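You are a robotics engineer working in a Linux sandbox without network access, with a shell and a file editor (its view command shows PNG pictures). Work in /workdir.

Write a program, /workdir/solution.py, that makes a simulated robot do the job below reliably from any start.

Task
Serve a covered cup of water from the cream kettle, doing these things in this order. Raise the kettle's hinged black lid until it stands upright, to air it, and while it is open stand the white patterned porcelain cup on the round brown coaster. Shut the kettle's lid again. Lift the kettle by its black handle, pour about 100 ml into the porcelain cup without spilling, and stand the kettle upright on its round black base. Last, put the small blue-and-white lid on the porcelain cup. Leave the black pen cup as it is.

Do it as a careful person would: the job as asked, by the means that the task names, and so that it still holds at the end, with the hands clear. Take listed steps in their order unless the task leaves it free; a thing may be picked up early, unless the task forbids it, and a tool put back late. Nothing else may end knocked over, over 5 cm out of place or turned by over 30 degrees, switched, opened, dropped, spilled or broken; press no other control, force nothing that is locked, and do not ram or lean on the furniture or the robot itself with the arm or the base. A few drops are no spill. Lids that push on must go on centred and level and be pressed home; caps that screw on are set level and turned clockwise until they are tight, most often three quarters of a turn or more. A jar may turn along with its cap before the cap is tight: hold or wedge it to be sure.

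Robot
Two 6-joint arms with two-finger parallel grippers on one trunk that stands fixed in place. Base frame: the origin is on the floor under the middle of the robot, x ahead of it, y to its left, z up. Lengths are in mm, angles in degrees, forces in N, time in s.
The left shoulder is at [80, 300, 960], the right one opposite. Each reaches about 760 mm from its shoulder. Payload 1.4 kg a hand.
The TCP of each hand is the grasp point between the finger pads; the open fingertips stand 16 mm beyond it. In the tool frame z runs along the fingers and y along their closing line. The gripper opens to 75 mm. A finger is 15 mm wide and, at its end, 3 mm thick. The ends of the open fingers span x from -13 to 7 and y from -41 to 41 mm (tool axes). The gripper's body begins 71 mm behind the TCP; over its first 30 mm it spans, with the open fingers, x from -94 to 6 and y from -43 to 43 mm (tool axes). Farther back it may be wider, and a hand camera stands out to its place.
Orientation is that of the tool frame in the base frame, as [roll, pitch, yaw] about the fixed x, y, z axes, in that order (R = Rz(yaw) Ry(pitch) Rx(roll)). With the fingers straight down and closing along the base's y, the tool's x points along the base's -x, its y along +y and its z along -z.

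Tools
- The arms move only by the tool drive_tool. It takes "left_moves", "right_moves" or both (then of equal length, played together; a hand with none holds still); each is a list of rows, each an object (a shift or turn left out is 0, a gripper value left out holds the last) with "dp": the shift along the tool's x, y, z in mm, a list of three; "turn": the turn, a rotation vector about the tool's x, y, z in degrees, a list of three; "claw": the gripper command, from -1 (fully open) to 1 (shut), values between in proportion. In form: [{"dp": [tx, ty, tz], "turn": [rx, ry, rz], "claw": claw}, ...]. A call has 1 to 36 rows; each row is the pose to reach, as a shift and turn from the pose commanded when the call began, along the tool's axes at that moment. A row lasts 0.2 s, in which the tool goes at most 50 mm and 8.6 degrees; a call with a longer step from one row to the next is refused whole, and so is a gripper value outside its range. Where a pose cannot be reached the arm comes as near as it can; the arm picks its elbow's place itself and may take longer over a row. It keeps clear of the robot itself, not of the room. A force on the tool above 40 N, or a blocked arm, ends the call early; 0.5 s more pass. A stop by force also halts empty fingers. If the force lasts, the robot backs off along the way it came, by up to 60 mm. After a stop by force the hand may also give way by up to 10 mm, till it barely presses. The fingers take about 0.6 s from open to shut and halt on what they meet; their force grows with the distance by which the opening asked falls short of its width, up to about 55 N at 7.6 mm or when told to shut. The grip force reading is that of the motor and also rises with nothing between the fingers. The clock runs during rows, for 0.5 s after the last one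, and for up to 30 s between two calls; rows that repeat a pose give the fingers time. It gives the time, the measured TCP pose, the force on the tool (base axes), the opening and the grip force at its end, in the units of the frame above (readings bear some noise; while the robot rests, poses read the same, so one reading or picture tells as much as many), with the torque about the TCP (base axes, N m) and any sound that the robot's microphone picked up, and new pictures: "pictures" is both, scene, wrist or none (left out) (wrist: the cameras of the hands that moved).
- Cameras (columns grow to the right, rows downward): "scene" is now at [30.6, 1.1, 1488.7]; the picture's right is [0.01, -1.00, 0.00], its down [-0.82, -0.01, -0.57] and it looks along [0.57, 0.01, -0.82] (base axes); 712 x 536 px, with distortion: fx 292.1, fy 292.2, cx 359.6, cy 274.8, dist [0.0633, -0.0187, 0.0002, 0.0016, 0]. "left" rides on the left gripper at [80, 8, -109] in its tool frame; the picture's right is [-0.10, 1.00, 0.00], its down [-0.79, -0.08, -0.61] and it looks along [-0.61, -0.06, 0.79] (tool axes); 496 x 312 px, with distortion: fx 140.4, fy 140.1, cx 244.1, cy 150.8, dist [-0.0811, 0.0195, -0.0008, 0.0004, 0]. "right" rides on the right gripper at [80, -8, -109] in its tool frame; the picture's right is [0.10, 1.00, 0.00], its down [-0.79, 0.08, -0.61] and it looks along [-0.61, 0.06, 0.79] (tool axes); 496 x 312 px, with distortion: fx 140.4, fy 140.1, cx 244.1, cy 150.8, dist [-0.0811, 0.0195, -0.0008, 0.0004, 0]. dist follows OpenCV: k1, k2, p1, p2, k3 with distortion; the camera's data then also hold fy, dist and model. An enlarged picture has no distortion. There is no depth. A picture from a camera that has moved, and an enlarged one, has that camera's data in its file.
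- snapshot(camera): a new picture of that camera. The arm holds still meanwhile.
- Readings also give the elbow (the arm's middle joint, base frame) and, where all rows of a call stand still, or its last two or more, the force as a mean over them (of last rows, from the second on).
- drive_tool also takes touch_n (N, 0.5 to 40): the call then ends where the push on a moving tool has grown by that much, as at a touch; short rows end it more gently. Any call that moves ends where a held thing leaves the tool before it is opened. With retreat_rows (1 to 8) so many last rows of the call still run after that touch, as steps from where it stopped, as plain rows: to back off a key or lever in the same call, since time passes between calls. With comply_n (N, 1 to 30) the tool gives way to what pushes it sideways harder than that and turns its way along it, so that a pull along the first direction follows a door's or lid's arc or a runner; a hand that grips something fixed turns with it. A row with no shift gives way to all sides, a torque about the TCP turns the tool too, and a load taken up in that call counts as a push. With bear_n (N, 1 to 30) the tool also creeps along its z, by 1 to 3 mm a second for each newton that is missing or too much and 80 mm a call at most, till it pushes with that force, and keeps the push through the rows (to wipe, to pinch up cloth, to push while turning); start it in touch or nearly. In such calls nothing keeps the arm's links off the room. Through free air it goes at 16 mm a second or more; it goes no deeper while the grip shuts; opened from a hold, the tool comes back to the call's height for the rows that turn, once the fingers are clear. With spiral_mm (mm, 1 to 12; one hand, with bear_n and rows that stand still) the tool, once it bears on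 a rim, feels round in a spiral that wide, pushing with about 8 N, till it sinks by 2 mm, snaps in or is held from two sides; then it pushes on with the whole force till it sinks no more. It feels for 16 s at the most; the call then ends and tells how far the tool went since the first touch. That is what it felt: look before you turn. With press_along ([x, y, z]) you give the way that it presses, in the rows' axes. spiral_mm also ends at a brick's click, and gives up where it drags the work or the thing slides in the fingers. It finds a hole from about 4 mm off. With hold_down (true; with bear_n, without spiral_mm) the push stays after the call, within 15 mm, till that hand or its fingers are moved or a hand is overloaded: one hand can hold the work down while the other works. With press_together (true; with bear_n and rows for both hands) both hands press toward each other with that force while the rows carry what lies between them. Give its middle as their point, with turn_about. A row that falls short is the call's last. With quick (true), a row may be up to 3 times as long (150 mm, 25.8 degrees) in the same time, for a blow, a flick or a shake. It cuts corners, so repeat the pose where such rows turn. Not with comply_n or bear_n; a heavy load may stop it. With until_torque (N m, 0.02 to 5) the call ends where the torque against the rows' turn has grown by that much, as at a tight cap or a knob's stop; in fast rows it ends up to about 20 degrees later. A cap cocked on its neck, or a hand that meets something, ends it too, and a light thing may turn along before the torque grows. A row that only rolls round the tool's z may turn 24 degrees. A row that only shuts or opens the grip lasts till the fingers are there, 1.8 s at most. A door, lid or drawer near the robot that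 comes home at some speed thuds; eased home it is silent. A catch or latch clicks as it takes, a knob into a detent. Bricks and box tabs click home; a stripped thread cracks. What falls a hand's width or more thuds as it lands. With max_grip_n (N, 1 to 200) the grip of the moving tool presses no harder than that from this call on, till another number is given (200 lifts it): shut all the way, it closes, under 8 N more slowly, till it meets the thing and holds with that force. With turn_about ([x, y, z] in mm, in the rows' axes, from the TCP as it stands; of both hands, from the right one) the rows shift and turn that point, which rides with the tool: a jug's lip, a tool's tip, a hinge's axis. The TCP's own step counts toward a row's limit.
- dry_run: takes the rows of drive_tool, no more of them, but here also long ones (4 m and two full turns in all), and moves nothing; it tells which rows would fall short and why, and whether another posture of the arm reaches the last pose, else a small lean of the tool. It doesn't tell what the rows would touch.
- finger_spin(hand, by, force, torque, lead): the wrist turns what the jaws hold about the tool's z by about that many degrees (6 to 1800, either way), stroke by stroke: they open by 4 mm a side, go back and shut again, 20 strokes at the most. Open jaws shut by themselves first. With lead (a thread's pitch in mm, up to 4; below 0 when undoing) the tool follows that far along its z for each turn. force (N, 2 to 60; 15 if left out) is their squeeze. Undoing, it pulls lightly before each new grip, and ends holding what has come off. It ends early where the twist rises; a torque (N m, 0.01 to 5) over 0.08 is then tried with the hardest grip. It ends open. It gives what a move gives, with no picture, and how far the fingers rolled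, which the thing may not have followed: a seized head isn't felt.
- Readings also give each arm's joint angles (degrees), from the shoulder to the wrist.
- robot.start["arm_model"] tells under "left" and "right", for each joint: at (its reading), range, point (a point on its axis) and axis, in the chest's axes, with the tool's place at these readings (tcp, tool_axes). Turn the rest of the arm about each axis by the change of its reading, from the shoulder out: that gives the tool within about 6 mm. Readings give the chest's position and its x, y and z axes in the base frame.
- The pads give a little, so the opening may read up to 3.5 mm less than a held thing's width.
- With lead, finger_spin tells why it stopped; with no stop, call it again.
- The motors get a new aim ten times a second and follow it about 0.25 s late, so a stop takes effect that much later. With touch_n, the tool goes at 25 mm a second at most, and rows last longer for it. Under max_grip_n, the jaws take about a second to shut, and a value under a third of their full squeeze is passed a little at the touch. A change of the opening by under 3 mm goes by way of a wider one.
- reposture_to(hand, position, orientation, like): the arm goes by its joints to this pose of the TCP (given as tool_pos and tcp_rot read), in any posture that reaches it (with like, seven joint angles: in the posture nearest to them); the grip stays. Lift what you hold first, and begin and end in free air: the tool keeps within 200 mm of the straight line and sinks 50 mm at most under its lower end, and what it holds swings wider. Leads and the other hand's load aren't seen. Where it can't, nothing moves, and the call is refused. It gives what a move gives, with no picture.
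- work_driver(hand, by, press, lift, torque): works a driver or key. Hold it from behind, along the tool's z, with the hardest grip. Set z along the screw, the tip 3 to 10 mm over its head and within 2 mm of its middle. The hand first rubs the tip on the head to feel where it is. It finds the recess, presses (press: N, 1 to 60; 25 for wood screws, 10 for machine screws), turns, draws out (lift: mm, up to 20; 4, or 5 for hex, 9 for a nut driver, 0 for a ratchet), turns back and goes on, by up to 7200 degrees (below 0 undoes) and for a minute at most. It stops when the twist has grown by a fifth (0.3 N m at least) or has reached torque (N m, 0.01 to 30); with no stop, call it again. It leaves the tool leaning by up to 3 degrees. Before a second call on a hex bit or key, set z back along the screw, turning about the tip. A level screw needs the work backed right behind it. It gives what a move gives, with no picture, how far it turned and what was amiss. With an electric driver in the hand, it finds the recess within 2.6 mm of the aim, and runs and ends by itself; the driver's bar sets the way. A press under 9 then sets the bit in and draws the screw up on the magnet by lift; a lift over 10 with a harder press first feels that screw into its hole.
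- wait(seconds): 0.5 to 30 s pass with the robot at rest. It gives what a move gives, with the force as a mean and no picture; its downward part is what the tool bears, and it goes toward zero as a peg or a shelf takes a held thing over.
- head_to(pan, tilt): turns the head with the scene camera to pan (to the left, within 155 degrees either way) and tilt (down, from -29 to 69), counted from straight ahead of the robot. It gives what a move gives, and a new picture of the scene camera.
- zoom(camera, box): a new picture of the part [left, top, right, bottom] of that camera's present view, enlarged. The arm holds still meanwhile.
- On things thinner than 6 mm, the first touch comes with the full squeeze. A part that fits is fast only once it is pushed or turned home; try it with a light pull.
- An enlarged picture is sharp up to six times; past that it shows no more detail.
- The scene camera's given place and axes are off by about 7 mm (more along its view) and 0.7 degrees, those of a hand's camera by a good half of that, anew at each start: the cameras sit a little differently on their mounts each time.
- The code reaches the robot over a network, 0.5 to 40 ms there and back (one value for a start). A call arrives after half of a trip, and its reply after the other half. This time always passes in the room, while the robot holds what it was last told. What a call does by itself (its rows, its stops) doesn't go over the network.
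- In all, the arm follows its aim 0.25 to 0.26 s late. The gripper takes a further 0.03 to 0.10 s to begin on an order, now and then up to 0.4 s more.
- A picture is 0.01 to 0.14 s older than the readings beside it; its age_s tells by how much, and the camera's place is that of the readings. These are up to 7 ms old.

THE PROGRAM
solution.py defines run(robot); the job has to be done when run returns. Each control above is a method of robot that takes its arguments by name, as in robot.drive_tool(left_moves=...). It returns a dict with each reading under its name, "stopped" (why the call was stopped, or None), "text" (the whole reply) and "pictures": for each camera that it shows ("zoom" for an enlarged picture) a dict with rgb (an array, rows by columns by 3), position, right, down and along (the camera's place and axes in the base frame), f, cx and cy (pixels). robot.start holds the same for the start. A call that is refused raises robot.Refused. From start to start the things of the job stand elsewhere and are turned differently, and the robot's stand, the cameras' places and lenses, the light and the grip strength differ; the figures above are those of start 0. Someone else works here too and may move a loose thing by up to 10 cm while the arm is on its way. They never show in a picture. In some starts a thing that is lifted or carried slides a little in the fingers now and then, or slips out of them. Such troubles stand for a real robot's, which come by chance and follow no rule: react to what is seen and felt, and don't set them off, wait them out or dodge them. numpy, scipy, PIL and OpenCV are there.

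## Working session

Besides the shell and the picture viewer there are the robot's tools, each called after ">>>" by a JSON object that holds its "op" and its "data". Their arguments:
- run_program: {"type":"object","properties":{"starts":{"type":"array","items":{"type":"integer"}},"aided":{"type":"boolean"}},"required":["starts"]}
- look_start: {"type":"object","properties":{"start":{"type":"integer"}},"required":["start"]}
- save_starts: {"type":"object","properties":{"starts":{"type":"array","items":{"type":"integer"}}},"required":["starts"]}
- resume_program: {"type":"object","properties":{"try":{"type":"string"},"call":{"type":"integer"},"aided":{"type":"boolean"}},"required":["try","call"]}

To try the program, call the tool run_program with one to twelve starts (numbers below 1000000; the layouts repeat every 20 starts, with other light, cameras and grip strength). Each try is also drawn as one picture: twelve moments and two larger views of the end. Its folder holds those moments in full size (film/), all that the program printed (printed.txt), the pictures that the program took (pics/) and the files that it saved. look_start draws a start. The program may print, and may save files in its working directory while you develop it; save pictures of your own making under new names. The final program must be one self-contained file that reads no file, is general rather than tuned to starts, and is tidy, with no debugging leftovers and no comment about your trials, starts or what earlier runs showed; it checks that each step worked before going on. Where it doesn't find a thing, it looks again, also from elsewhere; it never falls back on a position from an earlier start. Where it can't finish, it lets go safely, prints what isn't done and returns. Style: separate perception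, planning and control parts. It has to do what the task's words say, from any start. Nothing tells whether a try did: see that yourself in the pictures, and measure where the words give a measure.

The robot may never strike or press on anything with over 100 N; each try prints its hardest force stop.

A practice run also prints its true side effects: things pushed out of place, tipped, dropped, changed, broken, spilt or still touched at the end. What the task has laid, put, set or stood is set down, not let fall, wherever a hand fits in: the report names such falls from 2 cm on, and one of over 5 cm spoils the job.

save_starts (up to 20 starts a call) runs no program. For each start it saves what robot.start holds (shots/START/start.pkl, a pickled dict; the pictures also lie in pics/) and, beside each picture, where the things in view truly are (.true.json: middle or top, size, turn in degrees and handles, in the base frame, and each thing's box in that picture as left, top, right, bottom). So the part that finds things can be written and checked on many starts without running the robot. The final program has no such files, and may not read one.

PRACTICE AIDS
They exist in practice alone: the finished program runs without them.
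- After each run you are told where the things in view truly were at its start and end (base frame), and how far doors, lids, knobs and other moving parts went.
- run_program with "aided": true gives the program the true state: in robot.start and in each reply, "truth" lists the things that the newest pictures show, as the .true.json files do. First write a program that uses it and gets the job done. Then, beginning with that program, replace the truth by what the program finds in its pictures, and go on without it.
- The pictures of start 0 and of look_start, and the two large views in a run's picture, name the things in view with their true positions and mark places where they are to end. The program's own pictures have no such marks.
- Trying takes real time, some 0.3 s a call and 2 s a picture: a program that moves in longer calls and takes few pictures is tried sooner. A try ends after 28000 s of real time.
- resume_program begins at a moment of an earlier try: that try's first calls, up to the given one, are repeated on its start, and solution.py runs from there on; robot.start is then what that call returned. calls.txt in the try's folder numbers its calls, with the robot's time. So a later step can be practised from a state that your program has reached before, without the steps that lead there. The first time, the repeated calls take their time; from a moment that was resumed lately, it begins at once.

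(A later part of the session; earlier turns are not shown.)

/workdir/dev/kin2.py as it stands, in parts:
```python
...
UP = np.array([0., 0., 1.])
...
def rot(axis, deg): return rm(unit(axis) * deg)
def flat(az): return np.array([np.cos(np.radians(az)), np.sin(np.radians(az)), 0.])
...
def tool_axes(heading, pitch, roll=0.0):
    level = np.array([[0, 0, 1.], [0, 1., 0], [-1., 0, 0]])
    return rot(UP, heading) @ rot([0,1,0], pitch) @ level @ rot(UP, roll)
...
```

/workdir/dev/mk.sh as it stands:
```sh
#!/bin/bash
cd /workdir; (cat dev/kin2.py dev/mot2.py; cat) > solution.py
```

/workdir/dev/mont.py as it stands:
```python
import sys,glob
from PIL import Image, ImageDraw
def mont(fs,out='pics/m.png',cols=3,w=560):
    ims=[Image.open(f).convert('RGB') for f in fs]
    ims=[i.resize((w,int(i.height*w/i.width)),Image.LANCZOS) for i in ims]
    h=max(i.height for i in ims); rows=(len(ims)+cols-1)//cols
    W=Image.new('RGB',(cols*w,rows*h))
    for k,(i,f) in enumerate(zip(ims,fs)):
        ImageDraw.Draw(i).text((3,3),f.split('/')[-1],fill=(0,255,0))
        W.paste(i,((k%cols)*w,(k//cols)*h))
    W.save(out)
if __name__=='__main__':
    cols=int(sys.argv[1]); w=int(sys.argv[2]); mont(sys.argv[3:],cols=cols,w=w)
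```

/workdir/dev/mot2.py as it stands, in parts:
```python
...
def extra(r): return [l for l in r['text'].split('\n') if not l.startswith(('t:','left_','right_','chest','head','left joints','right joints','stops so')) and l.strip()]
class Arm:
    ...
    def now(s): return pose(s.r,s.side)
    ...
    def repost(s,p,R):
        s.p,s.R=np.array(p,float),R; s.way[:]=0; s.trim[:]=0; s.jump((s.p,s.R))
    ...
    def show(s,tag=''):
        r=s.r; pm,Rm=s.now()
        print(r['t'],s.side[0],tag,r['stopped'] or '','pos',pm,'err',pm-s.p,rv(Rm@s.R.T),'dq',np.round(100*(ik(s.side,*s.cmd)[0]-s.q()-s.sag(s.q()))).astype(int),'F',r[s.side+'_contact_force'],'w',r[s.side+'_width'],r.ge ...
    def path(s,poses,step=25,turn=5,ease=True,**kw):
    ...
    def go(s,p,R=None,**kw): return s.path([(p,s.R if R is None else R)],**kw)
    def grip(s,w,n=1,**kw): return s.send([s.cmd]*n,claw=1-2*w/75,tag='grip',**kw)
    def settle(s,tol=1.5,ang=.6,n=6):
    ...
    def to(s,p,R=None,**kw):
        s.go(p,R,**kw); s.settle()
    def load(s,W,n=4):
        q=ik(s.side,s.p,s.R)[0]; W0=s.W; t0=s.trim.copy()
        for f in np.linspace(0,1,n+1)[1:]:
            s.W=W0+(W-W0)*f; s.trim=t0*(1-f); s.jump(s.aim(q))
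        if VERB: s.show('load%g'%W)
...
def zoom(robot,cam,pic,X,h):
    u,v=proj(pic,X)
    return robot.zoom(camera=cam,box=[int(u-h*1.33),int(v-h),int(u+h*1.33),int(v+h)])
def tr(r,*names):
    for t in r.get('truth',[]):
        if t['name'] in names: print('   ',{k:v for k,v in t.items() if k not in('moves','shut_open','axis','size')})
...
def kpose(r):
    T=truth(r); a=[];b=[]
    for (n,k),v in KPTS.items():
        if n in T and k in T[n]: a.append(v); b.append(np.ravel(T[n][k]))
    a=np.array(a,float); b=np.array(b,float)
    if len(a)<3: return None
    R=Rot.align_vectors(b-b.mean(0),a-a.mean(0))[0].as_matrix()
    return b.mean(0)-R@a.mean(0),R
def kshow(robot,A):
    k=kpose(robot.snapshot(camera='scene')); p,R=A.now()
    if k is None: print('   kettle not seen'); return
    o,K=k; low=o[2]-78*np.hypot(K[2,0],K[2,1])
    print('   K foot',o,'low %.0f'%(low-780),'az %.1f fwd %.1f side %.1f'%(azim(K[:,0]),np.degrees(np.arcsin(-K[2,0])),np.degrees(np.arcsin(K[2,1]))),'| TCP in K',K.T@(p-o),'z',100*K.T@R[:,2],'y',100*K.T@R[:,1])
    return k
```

>>> {"op": "run_program", "data": {"starts": [0], "aided": true}}

```text
start 0: the program ran to its end; ended at 327 s after 357 calls; force stops 0; side effects: none; picture: runs/023_start0/film.png
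truly, at the start (base frame, mm): kettle lid middle [711.0, 67.0, 979.0], turned to -0.0 degrees (shut 0.0, open 82.0); porcelain cup middle [737.0, -275.0, 823.0], turned -134.0 degrees; coaster middle [529.0, -86.0, 784.0], turned 170.0 degrees; kettle middle [710.0, 39.0, 878.0], turned -90.0 degrees; kettle base top [800.0, -110.0, 797.0], turned 90.0 degrees; cup lid middle [564.0, -292.0, 796.0], turned 179.0 degrees; pen cup middle [615.0, -435.0, 836.0], turned -90.0 degrees; receipt pad middle [548.0, 513.0, 798.0], turned -98.0 degrees; envelope middle [550.0, 511.0, 794.0], turned -105.0 degrees; envelope middle [551.0, 509.0, 790.0], turned -110.0 degrees; notebook middle [615.0, -485.0, 783.0], turned -90.0 degrees; kettle switch middle [613.0, 15.0, 802.0], turned to -0.0 degrees (shut 0.0, open 14.0); paper stack middle [684.0, 515.0, 784.0], turned -93.0 degrees; tissue roll middle [705.0, 562.0, 839.0], turned -90.0 degrees; brass windmill middle [735.0, -550.0, 921.0], turned -125.0 degrees; windmill rotor middle [722.0, -541.0, 1011.0], turned to 0.0 degrees (shut 0.0, open 360.0)
truly, at the end (base frame, mm): kettle lid middle [717.0, 50.0, 989.0], turned to -0.0 degrees (shut 0.0, open 82.0); porcelain cup middle [737.0, -275.0, 823.0], turned -134.0 degrees; coaster middle [529.0, -86.0, 784.0], turned 170.0 degrees; kettle middle [743.0, 14.0, 894.0], turned -50.0 degrees; kettle base top [800.0, -110.0, 797.0], turned 90.0 degrees; cup lid middle [564.0, -292.0, 796.0], turned 179.0 degrees; kettle switch middle [690.0, -78.0, 827.0], turned to 0.0 degrees (shut 0.0, open 14.0); kettle base middle [800.0, -110.0, 791.0], turned -90.0 degrees; receipt pad middle [548.0, 513.0, 798.0], turned -98.0 degrees; envelope middle [550.0, 511.0, 794.0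], turned -105.0 degrees; envelope middle [551.0, 509.0, 790.0], turned -110.0 degrees; envelope middle [955.0, -349.0, 786.0], turned 7.0 degrees; envelope middle [957.0, -348.0, 782.0], turned 7.0 degrees; paper stack middle [684.0, 515.0, 784.0], turned -93.0 degrees; pen cup middle [615.0, -435.0, 836.0], turned -90.0 degrees; tissue roll middle [705.0, 562.0, 839.0], turned -90.0 degrees
truly, parts that move: kettle lid turns from 0 (shut) to 82 (open) degrees: -0 at the start, -0 to -0 on the way, -0 at the end; kettle switch turns from 0 (shut) to 14 (open) degrees: -0 at the start, -0 to -0 on the way, 0 at the end; windmill rotor turns from 0 (shut) to 360 (open) degrees: 0 at the start, 0 to 0 on the way, 0 at the end; remote cooler key slides from 0 (shut) to 3 (open) mm: -0 at the start, -0 to -0 on the way, -0 at the end
-0.08, 0.09, 0.01]
UNREACHABLE [783.9 -92.8 906.8] -12.573480713562844
UNREACHABLE [799.3 -81.2 901.7] -29.346148780084036
UNREACHABLE [807.8 -74.8 898.8] -38.65656758159366
UNREACHABLE [812.4 -71.3 897.3] -43.75917953162934
UNREACHABLE [814.7 -69.6 896.5] -46.316707714953054
bardeep 24 0.0 38.4
UNREACHABLE [814.7 -69.6 906.5] -47.16754443829075
UNREACHABLE [814.7 -69.6 916.5] -48.19430701805379
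UNREACHABLE [814.7 -69.6 926.5] -49.39603734675222
UNREACHABLE [814.7 -69.6 936.5] -50.77162286159296
UNREACHABLE [814.7 -69.6 946.5] -52.31980158853571
UNREACHABLE [814.7 -69.6 946.5] -52.31980158853571
   K foot [731.6  23.  792.3] low -1 az 130.1 fwd 9.9 side 1.7 | TCP in K [-138.3   41.9  263.5] z [ -3.1 -99.7   6.9] y [98.1 -1.7 19.4]
    0.0 [0.01, -0.08, -0.01]
UNREACHABLE [814.7 -69.6 935.2] -50.59020869437518
UNREACHABLE [814.7 -69.6 924. ] -49.07925978701792
UNREACHABLE [814.7 -69.6 912.7] -47.7887121378443
UNREACHABLE [814.7 -69.6 901.5] -46.72008162122779
UNREACHABLE [799.3 -81.2 905. ] -29.6506830652105
UNREACHABLE [783.9 -92.8 908.5] -12.744680709713634
UNREACHABLE [775.4 -99.2 910.4] -3.5214235647898704
UNREACHABLE [ 774.2 -102.3  912. ] -4.299676524456004
UNREACHABLE [ 777.3 -101.1  912. ] -8.878767513143544
UNREACHABLE [ 778.9 -100.5  912. ] -11.18440970342283
UNREACHABLE [793.7 -88.1 906.8] -27.166993519454536
UNREACHABLE [808.4 -75.6 901.6] -43.39135532707826
UNREACHABLE [816.6 -68.8 898.8] -52.41065560728816
UNREACHABLE [821.  -65.1 897.2] -57.35751530633854
UNREACHABLE [823.2 -63.2 896.5] -59.8379595817637
bardeep 15 0.0 22.8
UNREACHABLE [823.2 -63.2 906.5] -60.67841904643251
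UNREACHABLE [823.2 -63.2 916.5] -61.69072482944466
UNREACHABLE [823.2 -63.2 926.5] -62.87397569420318
UNREACHABLE [823.2 -63.2 936.5] -64.2271261826761
UNREACHABLE [823.2 -63.2 946.5] -65.74899114189543
UNREACHABLE [823.2 -63.2 946.5] -65.74899114189543
   K foot [731.6  23.  792.3] low -1 az 130.1 fwd 9.9 side 1.7 | TCP in K [-126.8   42.   248.6] z [  4.2 -99.8   4.1] y [98.   4.9 19.4]
    0.0 [-0.05, -0.05, -0.02]
UNREACHABLE [823.2 -63.2 935.2] -64.04873017817238
UNREACHABLE [823.2 -63.2 924. ] -62.56219162596756
UNREACHABLE [823.2 -63.2 912.7] -61.29102593720438
UNREACHABLE [823.2 -63.2 901.5] -60.236657942845
UNREACHABLE [808.4 -75.6 905. ] -43.691745537911174
UNREACHABLE [793.7 -88.1 908.5] -27.335515409270783
UNREACHABLE [785.5 -94.9 910.4] -18.425901473554973
UNREACHABLE [781.1 -98.7 911.5] -13.59330378551465
UNREACHABLE [ 778.9 -100.5  912. ] -11.18440970342283
```

```bash
cd /workdir && cat runs/023_start0/printed.txt | head -30
```

```text
top 36 24.6 30.9
   K foot [701.4  69.  804.1] low 21 az 91.5 fwd 0.4 side 2.1 | TCP in K [-81.   -1.5 185.7] z [  -2.4 -100.     1.4] y [ -1.2   1.4 100. ]
    24.6 [-0.6, -0.08, -0.02]
top 24 24.9 20.7
   K foot [698.6  61.  799.5] low 15 az 94.1 fwd 3.1 side 1.6 | TCP in K [-83.1  -0.5 186. ] z [ -5.2 -99.9  -0.1] y [-4.6  0.1 99.9]
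    25.5 [-0.57, -0.11, -0.06]
top 15 25.1 16.1
   K foot [701.9  39.4 794.8] low 4 az 95.9 fwd 8.0 side 0.9 | TCP in K [-83.6  -1.9 186. ] z [ -4.4 -99.9  -0.8] y [-14.2  -0.2  99. ]
    28.3 [-0.47, -0.09, 0.01]
topdeep 36 24.4 32.0
   K foot [699.9  44.  807.4] low 24 az 96.3 fwd -0.7 side 2.1 | TCP in K [-76.3  -7.6 185.5] z [  -2. -100.    1.] y [  0.7   1.  100. ]
    24.3 [-0.61, -0.21, 0.03]
topdeep 24 24.8 19.6
   K foot [697.5  41.3 801.4] low 19 az 99.4 fwd 1.1 side 1.3 | TCP in K [-77.1  -6.8 185.6] z [ -5.7 -99.8  -0.8] y [ -0.6  -0.8 100. ]
    24.9 [-0.56, -0.23, -0.02]
topdeep 15 25.1 14.3
   K foot [698.8  32.6 801.1] low 17 az 100.8 fwd 3.3 side 0.5 | TCP in K [-79.1  -7.  185.6] z [ -5.6 -99.8  -2.2] y [-5.8 -1.9 99.8]
    26.4 [-0.43, -0.22, 0.01]
bar 36 23.6 31.5
   K foot [700.9  30.1 807.1] low 25 az 97.1 fwd -0.1 side 1.2 | TCP in K [-125.1   -2.2  125.2] z [  2.2 -96.3 -27. ] y [99.9  1.3  3.3]
    24.1 [-1.24, -0.22, 0.02]
bar 24 24.6 21.1
   K foot [693.2  13.3 795.6] low 4 az 99.1 fwd 7.5 side 4.2 | TCP in K [-125.1   -1.6  123.6] z [  3.3 -97.8 -20.5] y [98.1 -0.7 19.2]
    29.5 [-1.0, -0.26, 0.0]
bar 15 0.0 29.9
   K foot [713.1  14.3 792.2] low -1 az 114.0 fwd 9.8 side -1.9 | TCP in K [-168.     8.3  302.8] z [-18.5 -97.8   9.3] y [ 92.3 -14.   35.9]
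    0.0 [-0.05, -0.05, -0.03]
bardeep 36 0.0 24.7
UNREACHABLE [778.2 -93.1 946.4] -1.0189205221532802
UNREACHABLE [778.2 -93.1 946.4] -1.0189205221532802
```

```bash
cd /workdir
dev/mk.sh <<'E'
def run(robot):
    global VERB
    VERB=False
    A=Arm(robot,'right'); L=Arm(robot,'left')
    A.repost([520,-60,1000],tool_axes(5,5,45))
    cup=np.array([527,-82,873.])
    Rl=tool_axes(-40,60); L.repost(cup+[-60,150,90],Rl)
    o=np.array([710,70,780.]); K=rot(UP,90)
    R=tool_axes(3,0,90); g=o+K@[-75,0,172]+7*R[:,2]
    A.grip(46); A.go(g-70*R[:,2],R); A.to(g); A.grip(0,max_grip_n=200)
    A.com=R.T@(o+K@[-16,0,70]-g)
    A.load(11.5); A.go(g+[0,0,60],step=12,ease=False)
    def rel():
        o,K=kshow(robot,A); p,R=A.now(); return K.T@(p-o),K.T@R
    G=rel(); LIP=np.array([77,0,194.])
    def hand(lip,az,th):
        K=rot(UP,az)@rot([0,1,0],th); return lip+K@(G[0]-LIP),K@G[1]
    def spot(th): return cup-flat(90)*np.interp(th,[0,30,60,70],[70,60,20,12])+UP*(max(897,825+194*np.cos(np.radians(th)))-873)
    A.go(*hand(np.array([690,120,1095.]),90,0),step=15,ease=False)
    A.go(*hand(np.array([529,-130,1095.]),90,0),step=20,ease=False)
    A.path([hand(spot(t),90,t) for t in range(10,61,10)],step=15,turn=4,ease=False); G=rel()
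    for th in range(60,96,2):
        A.go(*hand(spot(th),90,th),step=15,ease=False)
        r=robot.snapshot(camera='scene'); k=kpose(r); print(th,A.r['t'],'lip',k[0]+k[1]@LIP-cup,'fwd %.1f'%np.degrees(np.arctan2(-k[1][2,0],k[1][2,2])),A.r['right_torque'],A.r['right_contact_force'],extra(A.r))
        zoom(robot,'scene',r['pictures']['scene'],cup+[0,0,-10],34)
        if th in (60,76,84,90): robot.snapshot(camera='left'); tr(r,'porcelain cup','kettle')
E
```

```text
(no output)
```

>>> {"op": "resume_program", "data": {"try": "009_start0", "call": 17, "aided": true}}

```text
start 0: the program ran to its end; ended at 91 s after 115 calls; force stops 0; side effects: kettle tipped; spilled 6 ml or g; kettle is still touched; something was spilt; picture: runs/024_start0/film.png
truly, at the start (base frame, mm): kettle lid middle [711.0, 67.0, 979.0], turned to -0.0 degrees (shut 0.0, open 82.0); porcelain cup middle [737.0, -275.0, 823.0], turned -134.0 degrees; coaster middle [529.0, -86.0, 784.0], turned 170.0 degrees; kettle middle [710.0, 39.0, 878.0], turned -90.0 degrees; kettle base top [800.0, -110.0, 797.0], turned 90.0 degrees; cup lid middle [564.0, -292.0, 796.0], turned 179.0 degrees; pen cup middle [615.0, -435.0, 836.0], turned -90.0 degrees; receipt pad middle [548.0, 513.0, 798.0], turned -98.0 degrees; envelope middle [550.0, 511.0, 794.0], turned -105.0 degrees; envelope middle [551.0, 509.0, 790.0], turned -110.0 degrees; notebook middle [615.0, -485.0, 783.0], turned -90.0 degrees; kettle switch middle [613.0, 15.0, 802.0], turned to -0.0 degrees (shut 0.0, open 14.0); paper stack middle [684.0, 515.0, 784.0], turned -93.0 degrees; tissue roll middle [705.0, 562.0, 839.0], turned -90.0 degrees; brass windmill middle [735.0, -550.0, 921.0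], turned -125.0 degrees; windmill rotor middle [722.0, -541.0, 1011.0], turned to 0.0 degrees (shut 0.0, open 360.0)
truly, at the end (base frame, mm): kettle lid middle [530.0, -86.0, 987.0], turned to 0.0 degrees (shut 0.0, open 82.0); porcelain cup middle [527.0, -82.0, 830.0], turned -115.0 degrees; coaster middle [511.0, -67.0, 784.0], turned 168.0 degrees; kettle middle [527.0, -184.0, 1022.0], turned 102.0 degrees; kettle base top [800.0, -110.0, 797.0], turned 90.0 degrees; cup lid middle [564.0, -292.0, 796.0], turned 179.0 degrees; kettle switch middle [429.0, -257.0, 1050.0], turned to -0.0 degrees (shut 0.0, open 14.0); kettle base middle [800.0, -110.0, 791.0], turned -90.0 degrees; pen cup middle [615.0, -435.0, 836.0], turned -90.0 degrees
truly, parts that move: kettle lid turns from 0 (shut) to 82 (open) degrees: -0 at the start, -0 to -0 on the way, 0 at the end; kettle switch turns from 0 (shut) to 14 (open) degrees: -0 at the start, -0 to -0 on the way, -0 at the end; windmill rotor turns from 0 (shut) to 360 (open) degrees: 0 at the start, 0 to 0 on the way, 0 at the end; wide desk drawer slides from 0 (shut) to 320 (open) mm: 0 at the start, 0 to 0 on the way, 0 at the end; right shallow desk drawer slides from 0 (shut) to 360 (open) mm: 0 at the start, 0 to 0 on the way, 0 at the end
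 {'name': 'porcelain cup', 'centre': [527.0, -82.0, 830.0], 'yaw': -115.0, 'tilt': 0, 'foot_top_z': [788.0, 873.0]}
    {'name': 'kettle', 'centre': [527.0, -236.0, 966.0], 'yaw': -89.0, 'tilt': 60, 'foot_top_z': [821.0, 1110.0], 'handles': [[527.0, -270.0, 1054.0]]}
62 78.6 lip [ -0.2 -20.3  40.9] fwd 62.0 [0.89, 0.05, 0.02] [-2.5, -2.4, -11.0] []
64 79.4 lip [  0.1 -17.7  35. ] fwd 64.0 [0.87, 0.02, 0.02] [-5.2, -3.4, -12.7] []
66 80.2 lip [ -0.1 -15.8  28. ] fwd 66.1 [0.91, 0.15, 0.01] [-5.9, -3.1, -10.7] []
68 80.9 lip [ -0.3 -13.4  23.9] fwd 67.8 [1.0, 0.15, 0.01] [-4.6, -2.2, -8.1] []
70 81.7 lip [ -1.5 -13.   19. ] fwd 70.4 [1.07, -0.1, -0.01] [-5.5, -2.8, -10.6] []
72 82.4 lip [ -1.6 -12.9  19.4] fwd 72.5 [1.05, -0.23, -0.01] [-7.2, -2.6, -15.2] []
74 83.2 lip [ -4.8 -13.1  16.4] fwd 74.5 [1.13, -0.01, 0.1] [-3.8, -3.2, -10.3] []
76 83.9 lip [ -3.1 -12.1  20.1] fwd 76.1 [1.15, -0.12, 0.01] [-6.8, -4.6, -11.1] []
    {'name': 'porcelain cup', 'centre': [527.0, -82.0, 830.0], 'yaw': -115.0, 'tilt': 0, 'foot_top_z': [788.0, 873.0]}
    {'name': 'kettle', 'centre': [525.0, -214.0, 975.0], 'yaw': -86.0, 'tilt': 76, 'foot_top_z': [844.0, 1106.0], 'handles': [[527.0, -221.0, 1070.0]]}
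78 84.7 lip [ -3.2 -12.1  19.6] fwd 78.2 [1.31, -0.22, 0.02] [-0.5, -0.4, -12.5] []
80 85.5 lip [ -3.3 -13.   18.3] fwd 80.4 [1.24, -0.12, 0.01] [-4.8, -3.3, -13.5] []
82 86.2 lip [ -2.2 -12.4  20.5] fwd 82.3 [1.24, -0.09, 0.03] [-3.7, -4.2, -11.9] []
84 87.0 lip [ -1.7 -13.2  20.5] fwd 84.5 [1.19, -0.19, -0.08] [-4.4, -2.9, -14.6] []
    {'name': 'porcelain cup', 'centre': [527.0, -82.0, 830.0], 'yaw': -115.0, 'tilt': 0, 'foot_top_z': [788.0, 873.0]}
    {'name': 'kettle', 'centre': [525.0, -201.0, 992.0], 'yaw': -84.0, 'tilt': 84, 'foot_top_z': [873.0, 1112.0], 'handles': [[526.0, -195.0, 1087.0]]}
86 87.7 lip [  0.2 -13.1  25.2] fwd 86.5 [1.25, -0.13, 0.0] [-5.1, -3.9, -10.6] []
88 88.5 lip [  2.6 -12.7  28.4] fwd 88.2 [1.3, -0.18, 0.02] [-4.4, -2.5, -13.3] []
90 89.2 lip [  2.7 -13.8  30.8] fwd 90.3 [1.13, -0.15, 0.02] [-0.9, -2.0, -11.9] []
    {'name': 'porcelain cup', 'centre': [527.0, -82.0, 830.0], 'yaw': -115.0, 'tilt': 0, 'foot_top_z': [788.0, 873.0]}
    {'name': 'kettle', 'centre': [527.0, -191.0, 1013.0], 'yaw': 166.0, 'tilt': 90, 'foot_top_z': [902.0, 1123.0], 'handles': [[526.0, -176.0, 1106.0]]}
92 90.0 lip [  3.8 -13.4  34. ] fwd 92.2 [1.16, -0.06, 0.05] [-3.8, -3.4, -10.4] []
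94 90.8 lip [  3.6 -14.1  34.2] fwd 94.2 [1.13, 0.05, 0.0] [-7.6, -6.3, -9.3] []
```

```bash
cd /workdir && python3 dev/mont.py 5 356 runs/024_start0/pics/*zoom.png; head -12 runs/024_start0/printed.txt
```

```text
   K foot [697.9  70.5 804.3] low 18 az 89.9 fwd -1.3 side 4.7 | TCP in K [-74.1  -6.2 186.7] z [  4.9 -99.8   3.9] y [ 3.3  4.  99.9]
   K foot [ 524.2 -296.7  890.9] low 45 az 91.8 fwd 58.2 side 0.9 | TCP in K [-71.6  -6.7 177.2] z [  4.1 -99.9   3.5] y [ 6.6  3.8 99.7]
60 77.9 lip [ -0.9 -16.7  46.6] fwd 60.1 [0.83, 0.1, 0.04] [-2.9, -1.0, -7.5] []
    {'name': 'porcelain cup', 'centre': [527.0, -82.0, 830.0], 'yaw': -115.0, 'tilt': 0, 'foot_top_z': [788.0, 873.0]}
    {'name': 'kettle', 'centre': [527.0, -236.0, 966.0], 'yaw': -89.0, 'tilt': 60, 'foot_top_z': [821.0, 1110.0], 'handles': [[527.0, -270.0, 1054.0]]}
62 78.6 lip [ -0.2 -20.3  40.9] fwd 62.0 [0.89, 0.05, 0.02] [-2.5, -2.4, -11.0] []
64 79.4 lip [  0.1 -17.7  35. ] fwd 64.0 [0.87, 0.02, 0.02] [-5.2, -3.4, -12.7] []
66 80.2 lip [ -0.1 -15.8  28. ] fwd 66.1 [0.91, 0.15, 0.01] [-5.9, -3.1, -10.7] []
68 80.9 lip [ -0.3 -13.4  23.9] fwd 67.8 [1.0, 0.15, 0.01] [-4.6, -2.2, -8.1] []
70 81.7 lip [ -1.5 -13.   19. ] fwd 70.4 [1.07, -0.1, -0.01] [-5.5, -2.8, -10.6] []
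72 82.4 lip [ -1.6 -12.9  19.4] fwd 72.5 [1.05, -0.23, -0.01] [-7.2, -2.6, -15.2] []
74 83.2 lip [ -4.8 -13.1  16.4] fwd 74.5 [1.13, -0.01, 0.1] [-3.8, -3.2, -10.3] []
```

View /workdir/pics/m.png

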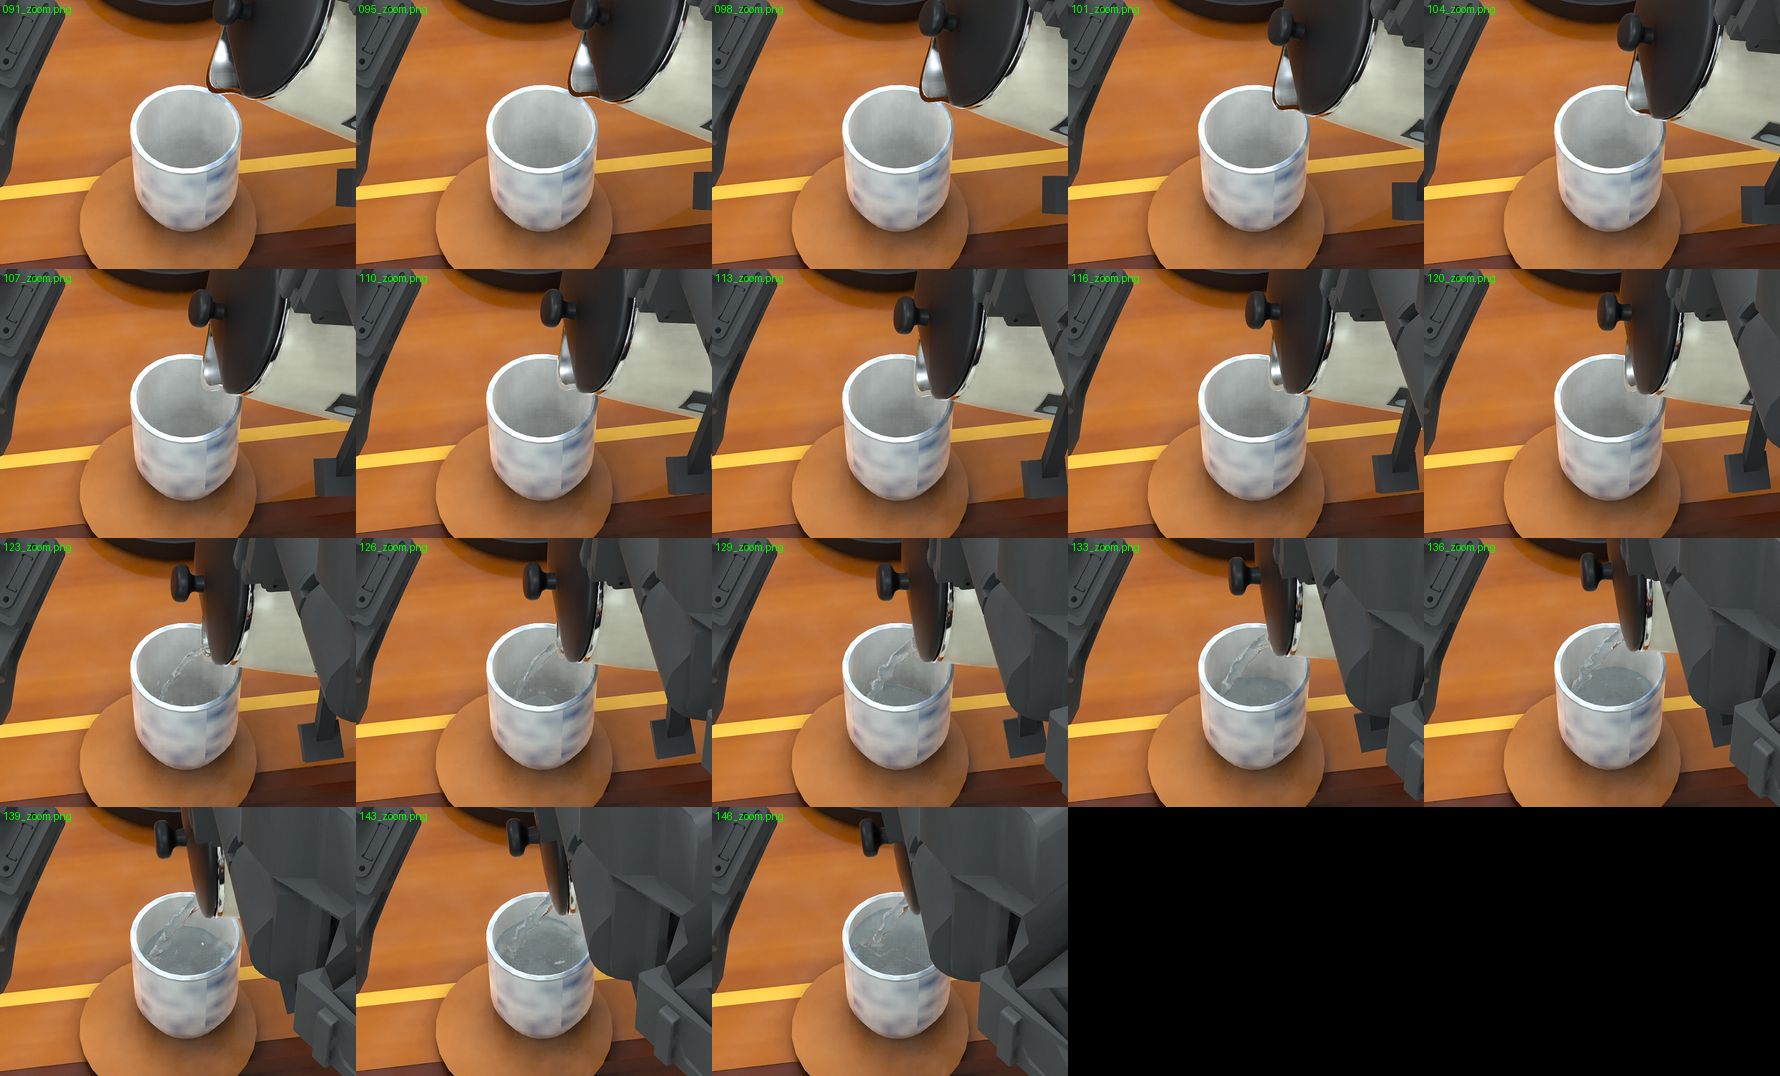

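```bash
cd /workdir
ls runs/024_start0/pics/*left.png; python3 dev/mont.py 3 640 runs/024_start0/pics/{120,129,133}_zoom.png $(ls runs/024_start0/pics/*left.png | tail -3)
```

```text
runs/024_start0/pics/092_left.png
runs/024_start0/pics/117_left.png
runs/024_start0/pics/130_left.png
runs/024_start0/pics/140_left.png
```

View /workdir/pics/m.png

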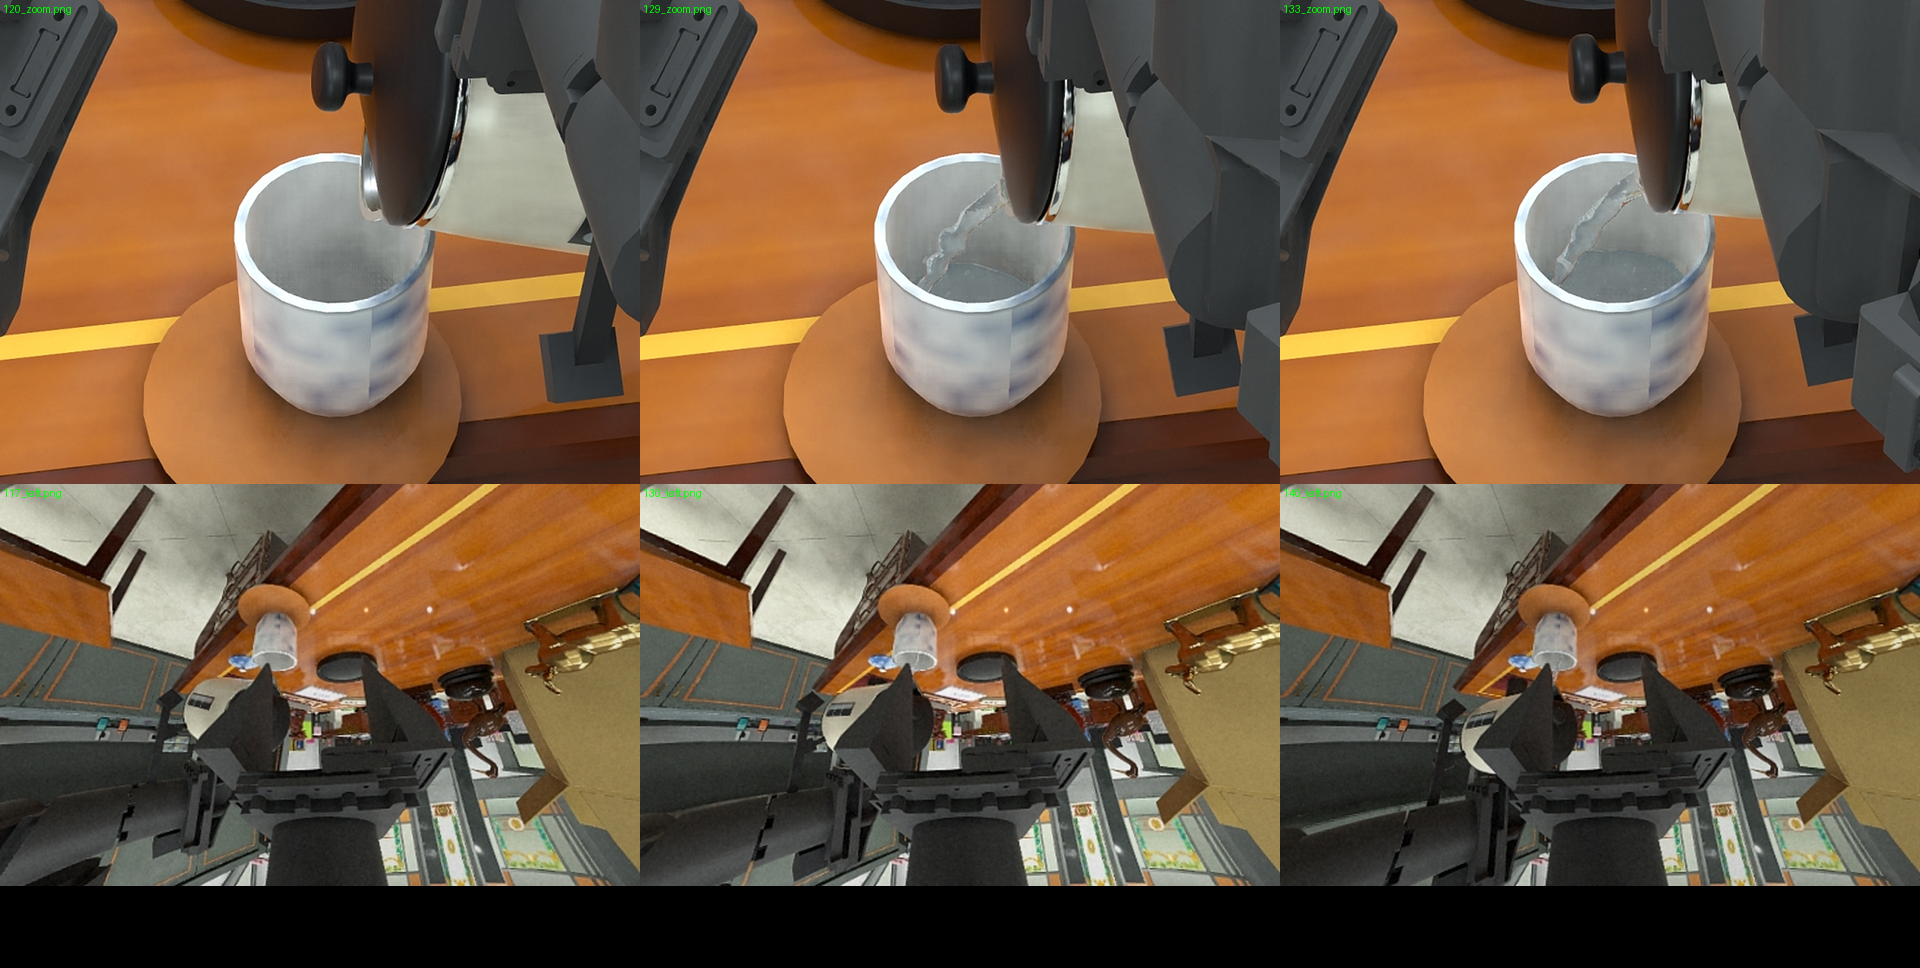

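```bash
cd /workdir && dev/mk.sh <<'E'
def run(robot):
    global VERB
    VERB=False
    A=Arm(robot,'right')
    A.repost([520,-60,1000],tool_axes(5,5,45))
    o=np.array([710,70,780.]); K=rot(UP,90)
    R=tool_axes(3,0,90); g=o+K@[-75,0,172]+7*R[:,2]
    A.grip(46); A.go(g-70*R[:,2],R); A.to(g); A.grip(0,max_grip_n=200)
    A.com=R.T@(o+K@[-16,0,70]-g)
    A.load(11.5); A.go(g+[0,0,75],step=12,ease=False)
    def rel():
        o,K=kshow(robot,A); p,R=A.now(); return K.T@(p-o),K.T@R
    G=rel()
    def hand(o,az):
        K=rot(UP,az); return o+K@G[0],K@G[1]
    B=np.array([800,-110,797.])
    A.go(*hand(B+[0,0,25],80),step=15); G=rel()
    A.go(*hand(B+[0,0,18],80),step=15,ease=False); A.settle(2,.7); G=rel()
    r=robot.snapshot(camera='scene'); zoom(robot,'scene',r['pictures']['scene'],B+[0,0,70],60)
    for h in (12,6,0,-6):
        A.go(*hand(B+[0,0,h],80),step=15,ease=False); kshow(robot,A); A.show()
    for W in (9,6,3,0):
        A.load(W,1); kshow(robot,A); A.show()
    A.grip(46); kshow(robot,A); A.show(); A.go(A.p-80*A.R[:,2]); kshow(robot,A)
    r=robot.snapshot(camera='scene'); zoom(robot,'scene',r['pictures']['scene'],B+[0,0,70],60)
    lid=np.array([564,-292,780.]); cup=np.array([527,-82,873.])
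    R=tool_axes(10,68)
    A.go(lid+[-30,0,190],R); A.grip(40); A.to(lid+[0,0,36]-55*R[:,2])
    r=robot.snapshot(camera='right'); zoom(robot,'right',r['pictures']['right'],lid+[0,0,20],50)
    A.to(lid+[0,0,35]); r=robot.snapshot(camera='right'); zoom(robot,'right',r['pictures']['right'],lid+[0,0,20],60)
    A.grip(0,max_grip_n=20); A.show(); tr(robot.snapshot(camera='right'),'cup lid')
    A.to(lid+[0,0,160]); tr(robot.snapshot(camera='right'),'cup lid'); A.show()
    A.to(cup+[0,0,60]); r=robot.snapshot(camera='right'); tr(r,'cup lid','porcelain cup'); zoom(robot,'right',r['pictures']['right'],cup+[0,0,10],60); A.show()
    r=robot.snapshot(camera='scene'); zoom(robot,'scene',r['pictures']['scene'],cup+[0,0,20],40)
    for h in (42,34,28,22):
        A.go(cup+[0,0,h]); tr(robot.snapshot(camera='right'),'cup lid'); A.show()
    A.grip(40); A.go(A.p-60*A.R[:,2]); r=robot.snapshot(camera='right'); tr(r,'cup lid','porcelain cup'); zoom(robot,'right',r['pictures']['right'],cup+[0,0,10],60)
E
```

```text
(no output)
```

>>> {"op": "resume_program", "data": {"try": "009_start0", "call": 17, "aided": true}}

```text
start 0: the program ran to its end; ended at 116 s after 109 calls; force stops 0; side effects: none; picture: runs/025_start0/film.png
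truly, at the start (base frame, mm): kettle lid middle [711.0, 67.0, 979.0], turned to -0.0 degrees (shut 0.0, open 82.0); porcelain cup middle [737.0, -275.0, 823.0], turned -134.0 degrees; coaster middle [529.0, -86.0, 784.0], turned 170.0 degrees; kettle middle [710.0, 39.0, 878.0], turned -90.0 degrees; kettle base top [800.0, -110.0, 797.0], turned 90.0 degrees; cup lid middle [564.0, -292.0, 796.0], turned 179.0 degrees; pen cup middle [615.0, -435.0, 836.0], turned -90.0 degrees; receipt pad middle [548.0, 513.0, 798.0], turned -98.0 degrees; envelope middle [550.0, 511.0, 794.0], turned -105.0 degrees; envelope middle [551.0, 509.0, 790.0], turned -110.0 degrees; notebook middle [615.0, -485.0, 783.0], turned -90.0 degrees; kettle switch middle [613.0, 15.0, 802.0], turned to -0.0 degrees (shut 0.0, open 14.0); paper stack middle [684.0, 515.0, 784.0], turned -93.0 degrees; tissue roll middle [705.0, 562.0, 839.0], turned -90.0 degrees; brass windmill middle [735.0, -550.0, 921.0], turned -125.0 degrees; windmill rotor middle [722.0, -541.0, 1011.0], turned to 0.0 degrees (shut 0.0, open 360.0)
truly, at the end (base frame, mm): kettle lid middle [803.0, -113.0, 995.0], turned to -0.0 degrees (shut 0.0, open 82.0); porcelain cup middle [528.0, -82.0, 830.0], turned -115.0 degrees; coaster middle [512.0, -67.0, 784.0], turned 168.0 degrees; kettle middle [798.0, -140.0, 894.0], turned -101.0 degrees; cup lid middle [526.0, -80.0, 889.0], turned 176.0 degrees; kettle switch middle [698.0, -146.0, 818.0], turned to 0.0 degrees (shut 0.0, open 14.0); kettle base middle [800.0, -110.0, 791.0], turned -90.0 degrees; receipt pad middle [548.0, 513.0, 798.0], turned -98.0 degrees; envelope middle [550.0, 511.0, 794.0], turned -105.0 degrees; envelope middle [551.0, 509.0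, 790.0], turned -110.0 degrees; pen cup middle [615.0, -435.0, 836.0], turned -90.0 degrees; wide desk drawer middle [713.0, 165.0, 667.0], slid to 0.0 (shut 0.0, open 320.0); notebook middle [615.0, -485.0, 783.0], turned -90.0 degrees
truly, parts that move: kettle lid turns from 0 (shut) to 82 (open) degrees: -0 at the start, -0 to -0 on the way, -0 at the end; kettle switch turns from 0 (shut) to 14 (open) degrees: -0 at the start, -0 to -0 on the way, 0 at the end; windmill rotor turns from 0 (shut) to 360 (open) degrees: 0 at the start, 0 to 0 on the way, 0 at the end; wide desk drawer slides from 0 (shut) to 320 (open) mm: 0 at the start, 0 to 0 on the way, 0 at the end; remote cooler key slides from 0 (shut) to 3 (open) mm: -0 at the start, -0 to -0 on the way, -0 at the end; right shallow desk drawer slides from 0 (shut) to 360 (open) mm: 0 at the start, 0 to 0 on the way, 0 at the end; right top desk drawer slides from 0 (shut) to 360 (open) mm: 0 at the start, 0 to 0 on the way, 0 at the end
-0.1 -0.1] dq [15 79  8 22 -5 69] F [0.0, 0.0, 1.5] w 27.6 
   K foot [ 804.1 -109.4  796. ] low 16 az 79.9 fwd -0.0 side -0.1 | TCP in K [-91.9  -9.  176.6] z [-25.7 -95.3 -16.2] y [-21.8 -10.6  97. ]
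69.9 r   pos [ 796.5 -201.4  972.6] err [-0.4 -0.1 -1.2] [-0.3 -0.2 -0.1] dq [21 70 24 27 -8 78] F [-1.4, 0.0, 0.0] w 45.6 
   K foot [ 803.7 -109.2  796.1] low 16 az 79.5 fwd -0.1 side -0.0 | TCP in K [-72.6  66.  185.8] z [-24.8 -95.4 -17.1] y [-21.8 -11.7  96.9]
90.3 r   pos [ 566.1 -291.   818.9] err [2.1 1.  3.9] [-0.1 -0.2  0.5] dq [  6  17 -33  25 -13  -4] F [-2.7, 0.6, -0.4] w 16.6 
    {'name': 'cup lid', 'centre': [564.0, -292.0, 796.0], 'yaw': 179.0, 'tilt': 0, 'foot_top_z': [780.0, 812.0]}
    {'name': 'cup lid', 'centre': [555.0, -291.0, 909.0], 'yaw': 178.0, 'tilt': 2, 'foot_top_z': [891.0, 927.0]}
98.9 r   pos [ 558.2 -292.   932.4] err [-5.8  0.  -7.6] [ 0.2  1.9 -0.2] dq [ 28  31 -63   3   4  24] F [-11.0, -1.0, -2.9] w 16.6 
    {'name': 'porcelain cup', 'centre': [527.0, -82.0, 830.0], 'yaw': -115.0, 'tilt': 0, 'foot_top_z': [788.0, 873.0]}
    {'name': 'cup lid', 'centre': [529.0, -78.0, 918.0], 'yaw': 177.0, 'tilt': 3, 'foot_top_z': [900.0, 937.0]}
108.3 r   pos [531.6 -81.2 942.9] err [4.6 0.8 9.9] [ 0.6 -1.4 -0.3] dq [ -8 -45  -7 -67 -29  25] F [-3.8, -1.5, -2.1] w 16.6 
    {'name': 'cup lid', 'centre': [524.0, -81.0, 890.0], 'yaw': 176.0, 'tilt': 1, 'foot_top_z': [873.0, 907.0]}
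109.5 r   pos [527.  -84.3 914.3] err [ 0.  -2.3 -0.7] [-0.1 -0.1 -0.5] dq [ -7 -31 -25  -5  -6   6] F [3.1, 1.2, 0.8] w 16.6 
    {'name': 'cup lid', 'centre': [526.0, -81.0, 889.0], 'yaw': 176.0, 'tilt': 0, 'foot_top_z': [873.0, 905.0]}
110.6 r   pos [528.5 -83.5 912.9] err [ 1.5 -1.5  5.9] [ 0.1 -0.7 -0.6] dq [-11 -15  85 -71   5  -1] F [6.1, 2.7, 4.0] w 16.6 
    {'name': 'cup lid', 'centre': [526.0, -80.0, 889.0], 'yaw': 176.0, 'tilt': 0, 'foot_top_z': [873.0, 905.0]}
111.7 r   pos [528.6 -83.3 912.6] err [ 1.6 -1.3 11.6] [ 0.4 -1.3 -0.5] dq [-13  76  39 -43   4   5] F [5.4, 2.5, 4.8] w 16.6 
    {'name': 'cup lid', 'centre': [527.0, -80.0, 889.0], 'yaw': 176.0, 'tilt': 0, 'foot_top_z': [873.0, 905.0]}
113.3 r   pos [529.1 -83.1 912.2] err [ 2.1 -1.1 17.2] [ 0.6 -1.7 -0.6] dq [-14 115  92 -93   9   0] F [4.3, 2.7, 5.6] w 16.6 
    {'name': 'porcelain cup', 'centre': [528.0, -82.0, 830.0], 'yaw': -115.0, 'tilt': 0, 'foot_top_z': [788.0, 873.0]}
    {'name': 'cup lid', 'centre': [526.0, -80.0, 889.0], 'yaw': 176.0, 'tilt': 0, 'foot_top_z': [873.0, 905.0]}
```

```bash
cd /workdir && python3 dev/mont.py 3 600 runs/025_start0/pics/*zoom.png; head -24 runs/025_start0/printed.txt
```

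```text
   K foot [702.9  77.3 832.4] low 48 az 98.1 fwd -2.4 side -1.7 | TCP in K [-77.6  -9.3 185.7] z [ -8.6 -99.5  -5.1] y [ 3.  -5.4 99.8]
   K foot [ 790.  -137.4  812.8] low 15 az 91.0 fwd 13.2 side -2.7 | TCP in K [-95.6 -12.9 181.6] z [-25.7 -95.3 -15.9] y [-21.8 -10.3  97.1]
   K foot [ 799.2 -114.6  812.4] low 32 az 79.8 fwd -0.3 side -0.1 | TCP in K [-90.5 -12.8 182.8] z [-25.6 -95.2 -16.6] y [-22.3 -10.9  96.9]
   K foot [ 802.  -109.6  812.6] low 32 az 79.9 fwd -0.3 side -0.5 | TCP in K [-90.1 -12.9 182.7] z [-25.7 -95.2 -16.7] y [-22.2 -11.   96.9]
63.2 r   pos [ 797.3 -201.3  994.9] err [0.4 0.  3.1] [ 0.2 -0.5 -0.1] dq [ 24 120 -92 129 -23 -26] F [-25.8, -7.3, -10.4] w 27.6 
   K foot [ 806.9 -108.7  812.5] low 30 az 79.8 fwd -0.8 side -1.7 | TCP in K [-90.2 -12.6 183.6] z [-25.4 -95.3 -16.6] y [-22.3 -10.9  96.9]
64.0 r   pos [ 797.5 -201.3  995.1] err [0.6 0.  9.3] [ 0.5 -1.8 -0.1] dq [ 24 148  55   7 -21 -37] F [13.1, 3.2, -9.6] w 27.6 
   K foot [ 805.  -109.   804.5] low 23 az 79.6 fwd -0.7 side -1.2 | TCP in K [-89.8 -12.8 183. ] z [-25.3 -95.3 -16.6] y [-22.  -11.   96.9]
64.7 r   pos [ 797.1 -201.1  986.6] err [0.2 0.2 6.8] [ 0.3 -1.3 -0.1] dq [ 21 147  45 -43 -14 -26] F [5.1, 0.8, -8.8] w 27.6 
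   K foot [ 805.  -109.1  798.7] low 17 az 79.6 fwd -0.7 side -1.3 | TCP in K [-89.7 -13.3 182.9] z [-25.2 -95.4 -16.5] y [-22.2 -10.9  96.9]
65.5 r   pos [ 797.5 -201.1  980.8] err [0.6 0.2 7. ] [ 0.4 -1.4 -0.2] dq [ 21 133  68 -36 -13 -30] F [-0.2, -0.6, -8.5] w 27.6 
   K foot [ 805.  -109.1  797.7] low 16 az 79.6 fwd -0.7 side -1.3 | TCP in K [-89.6 -12.2 181.5] z [-25.4 -95.2 -17. ] y [-21.8 -11.5  96.9]
66.2 r   pos [ 796.5 -200.8  978.4] err [-0.4  0.5  4.6] [ 0.2 -1.  -0.2] dq [ 14 126  46   0   2  51] F [10.0, 1.2, -6.6] w 27.6 
   K foot [ 804.7 -109.3  797.6] low 16 az 79.3 fwd -0.6 side -1.2 | TCP in K [-89.4 -12.8 179.5] z [-24.8 -95.3 -17.3] y [-21.7 -11.9  96.9]
67.0 r   pos [ 796.6 -200.7  976.4] err [-0.3  0.6  2.6] [ 0.1 -0.8 -0.2] dq [ 14 102  49  -1  -2  49] F [8.6, 3.1, -3.4] w 27.6 
   K foot [ 803.8 -109.2  797.5] low 16 az 79.5 fwd -0.6 side -1.0 | TCP in K [-89.  -12.3 177.8] z [-25.1 -95.3 -17.1] y [-21.3 -11.8  97. ]
67.8 r   pos [ 796.4 -200.2  974.6] err [-0.5  1.1  0.8] [-0.1 -0.5 -0.1] dq [ 9 84 36 19  4 61] F [10.6, 1.8, -1.4] w 27.6 
   K foot [ 803.8 -109.1  797.4] low 16 az 79.5 fwd -0.6 side -1.0 | TCP in K [-89.7 -12.1 175.6] z [-25.2 -95.2 -17.6] y [-20.7 -12.4  97. ]
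68.5 r   pos [ 796.1 -200.8  972.2] err [-0.8  0.5 -1.6] [-0.3 -0.1 -0.1] dq [15 79  8 22 -5 69] F [0.0, 0.0, 1.5] w 27.6 
   K foot [ 804.1 -109.4  796. ] low 16 az 79.9 fwd -0.0 side -0.1 | TCP in K [-91.9  -9.  176.6] z [-25.7 -95.3 -16.2] y [-21.8 -10.6  97. ]
69.9 r   pos [ 796.5 -201.4  972.6] err [-0.4 -0.1 -1.2] [-0.3 -0.2 -0.1] dq [21 70 24 27 -8 78] F [-1.4, 0.0, 0.0] w 45.6 
   K foot [ 803.7 -109.2  796.1] low 16 az 79.5 fwd -0.1 side -0.0 | TCP in K [-72.6  66.  185.8] z [-24.8 -95.4 -17.1] y [-21.8 -11.7  96.9]
90.3 r   pos [ 566.1 -291.   818.9] err [2.1 1.  3.9] [-0.1 -0.2  0.5] dq [  6  17 -33  25 -13  -4] F [-2.7, 0.6, -0.4] w 16.6 
    {'name': 'cup lid', 'centre': [564.0, -292.0, 796.0], 'yaw': 179.0, 'tilt': 0, 'foot_top_z': [780.0, 812.0]}
```

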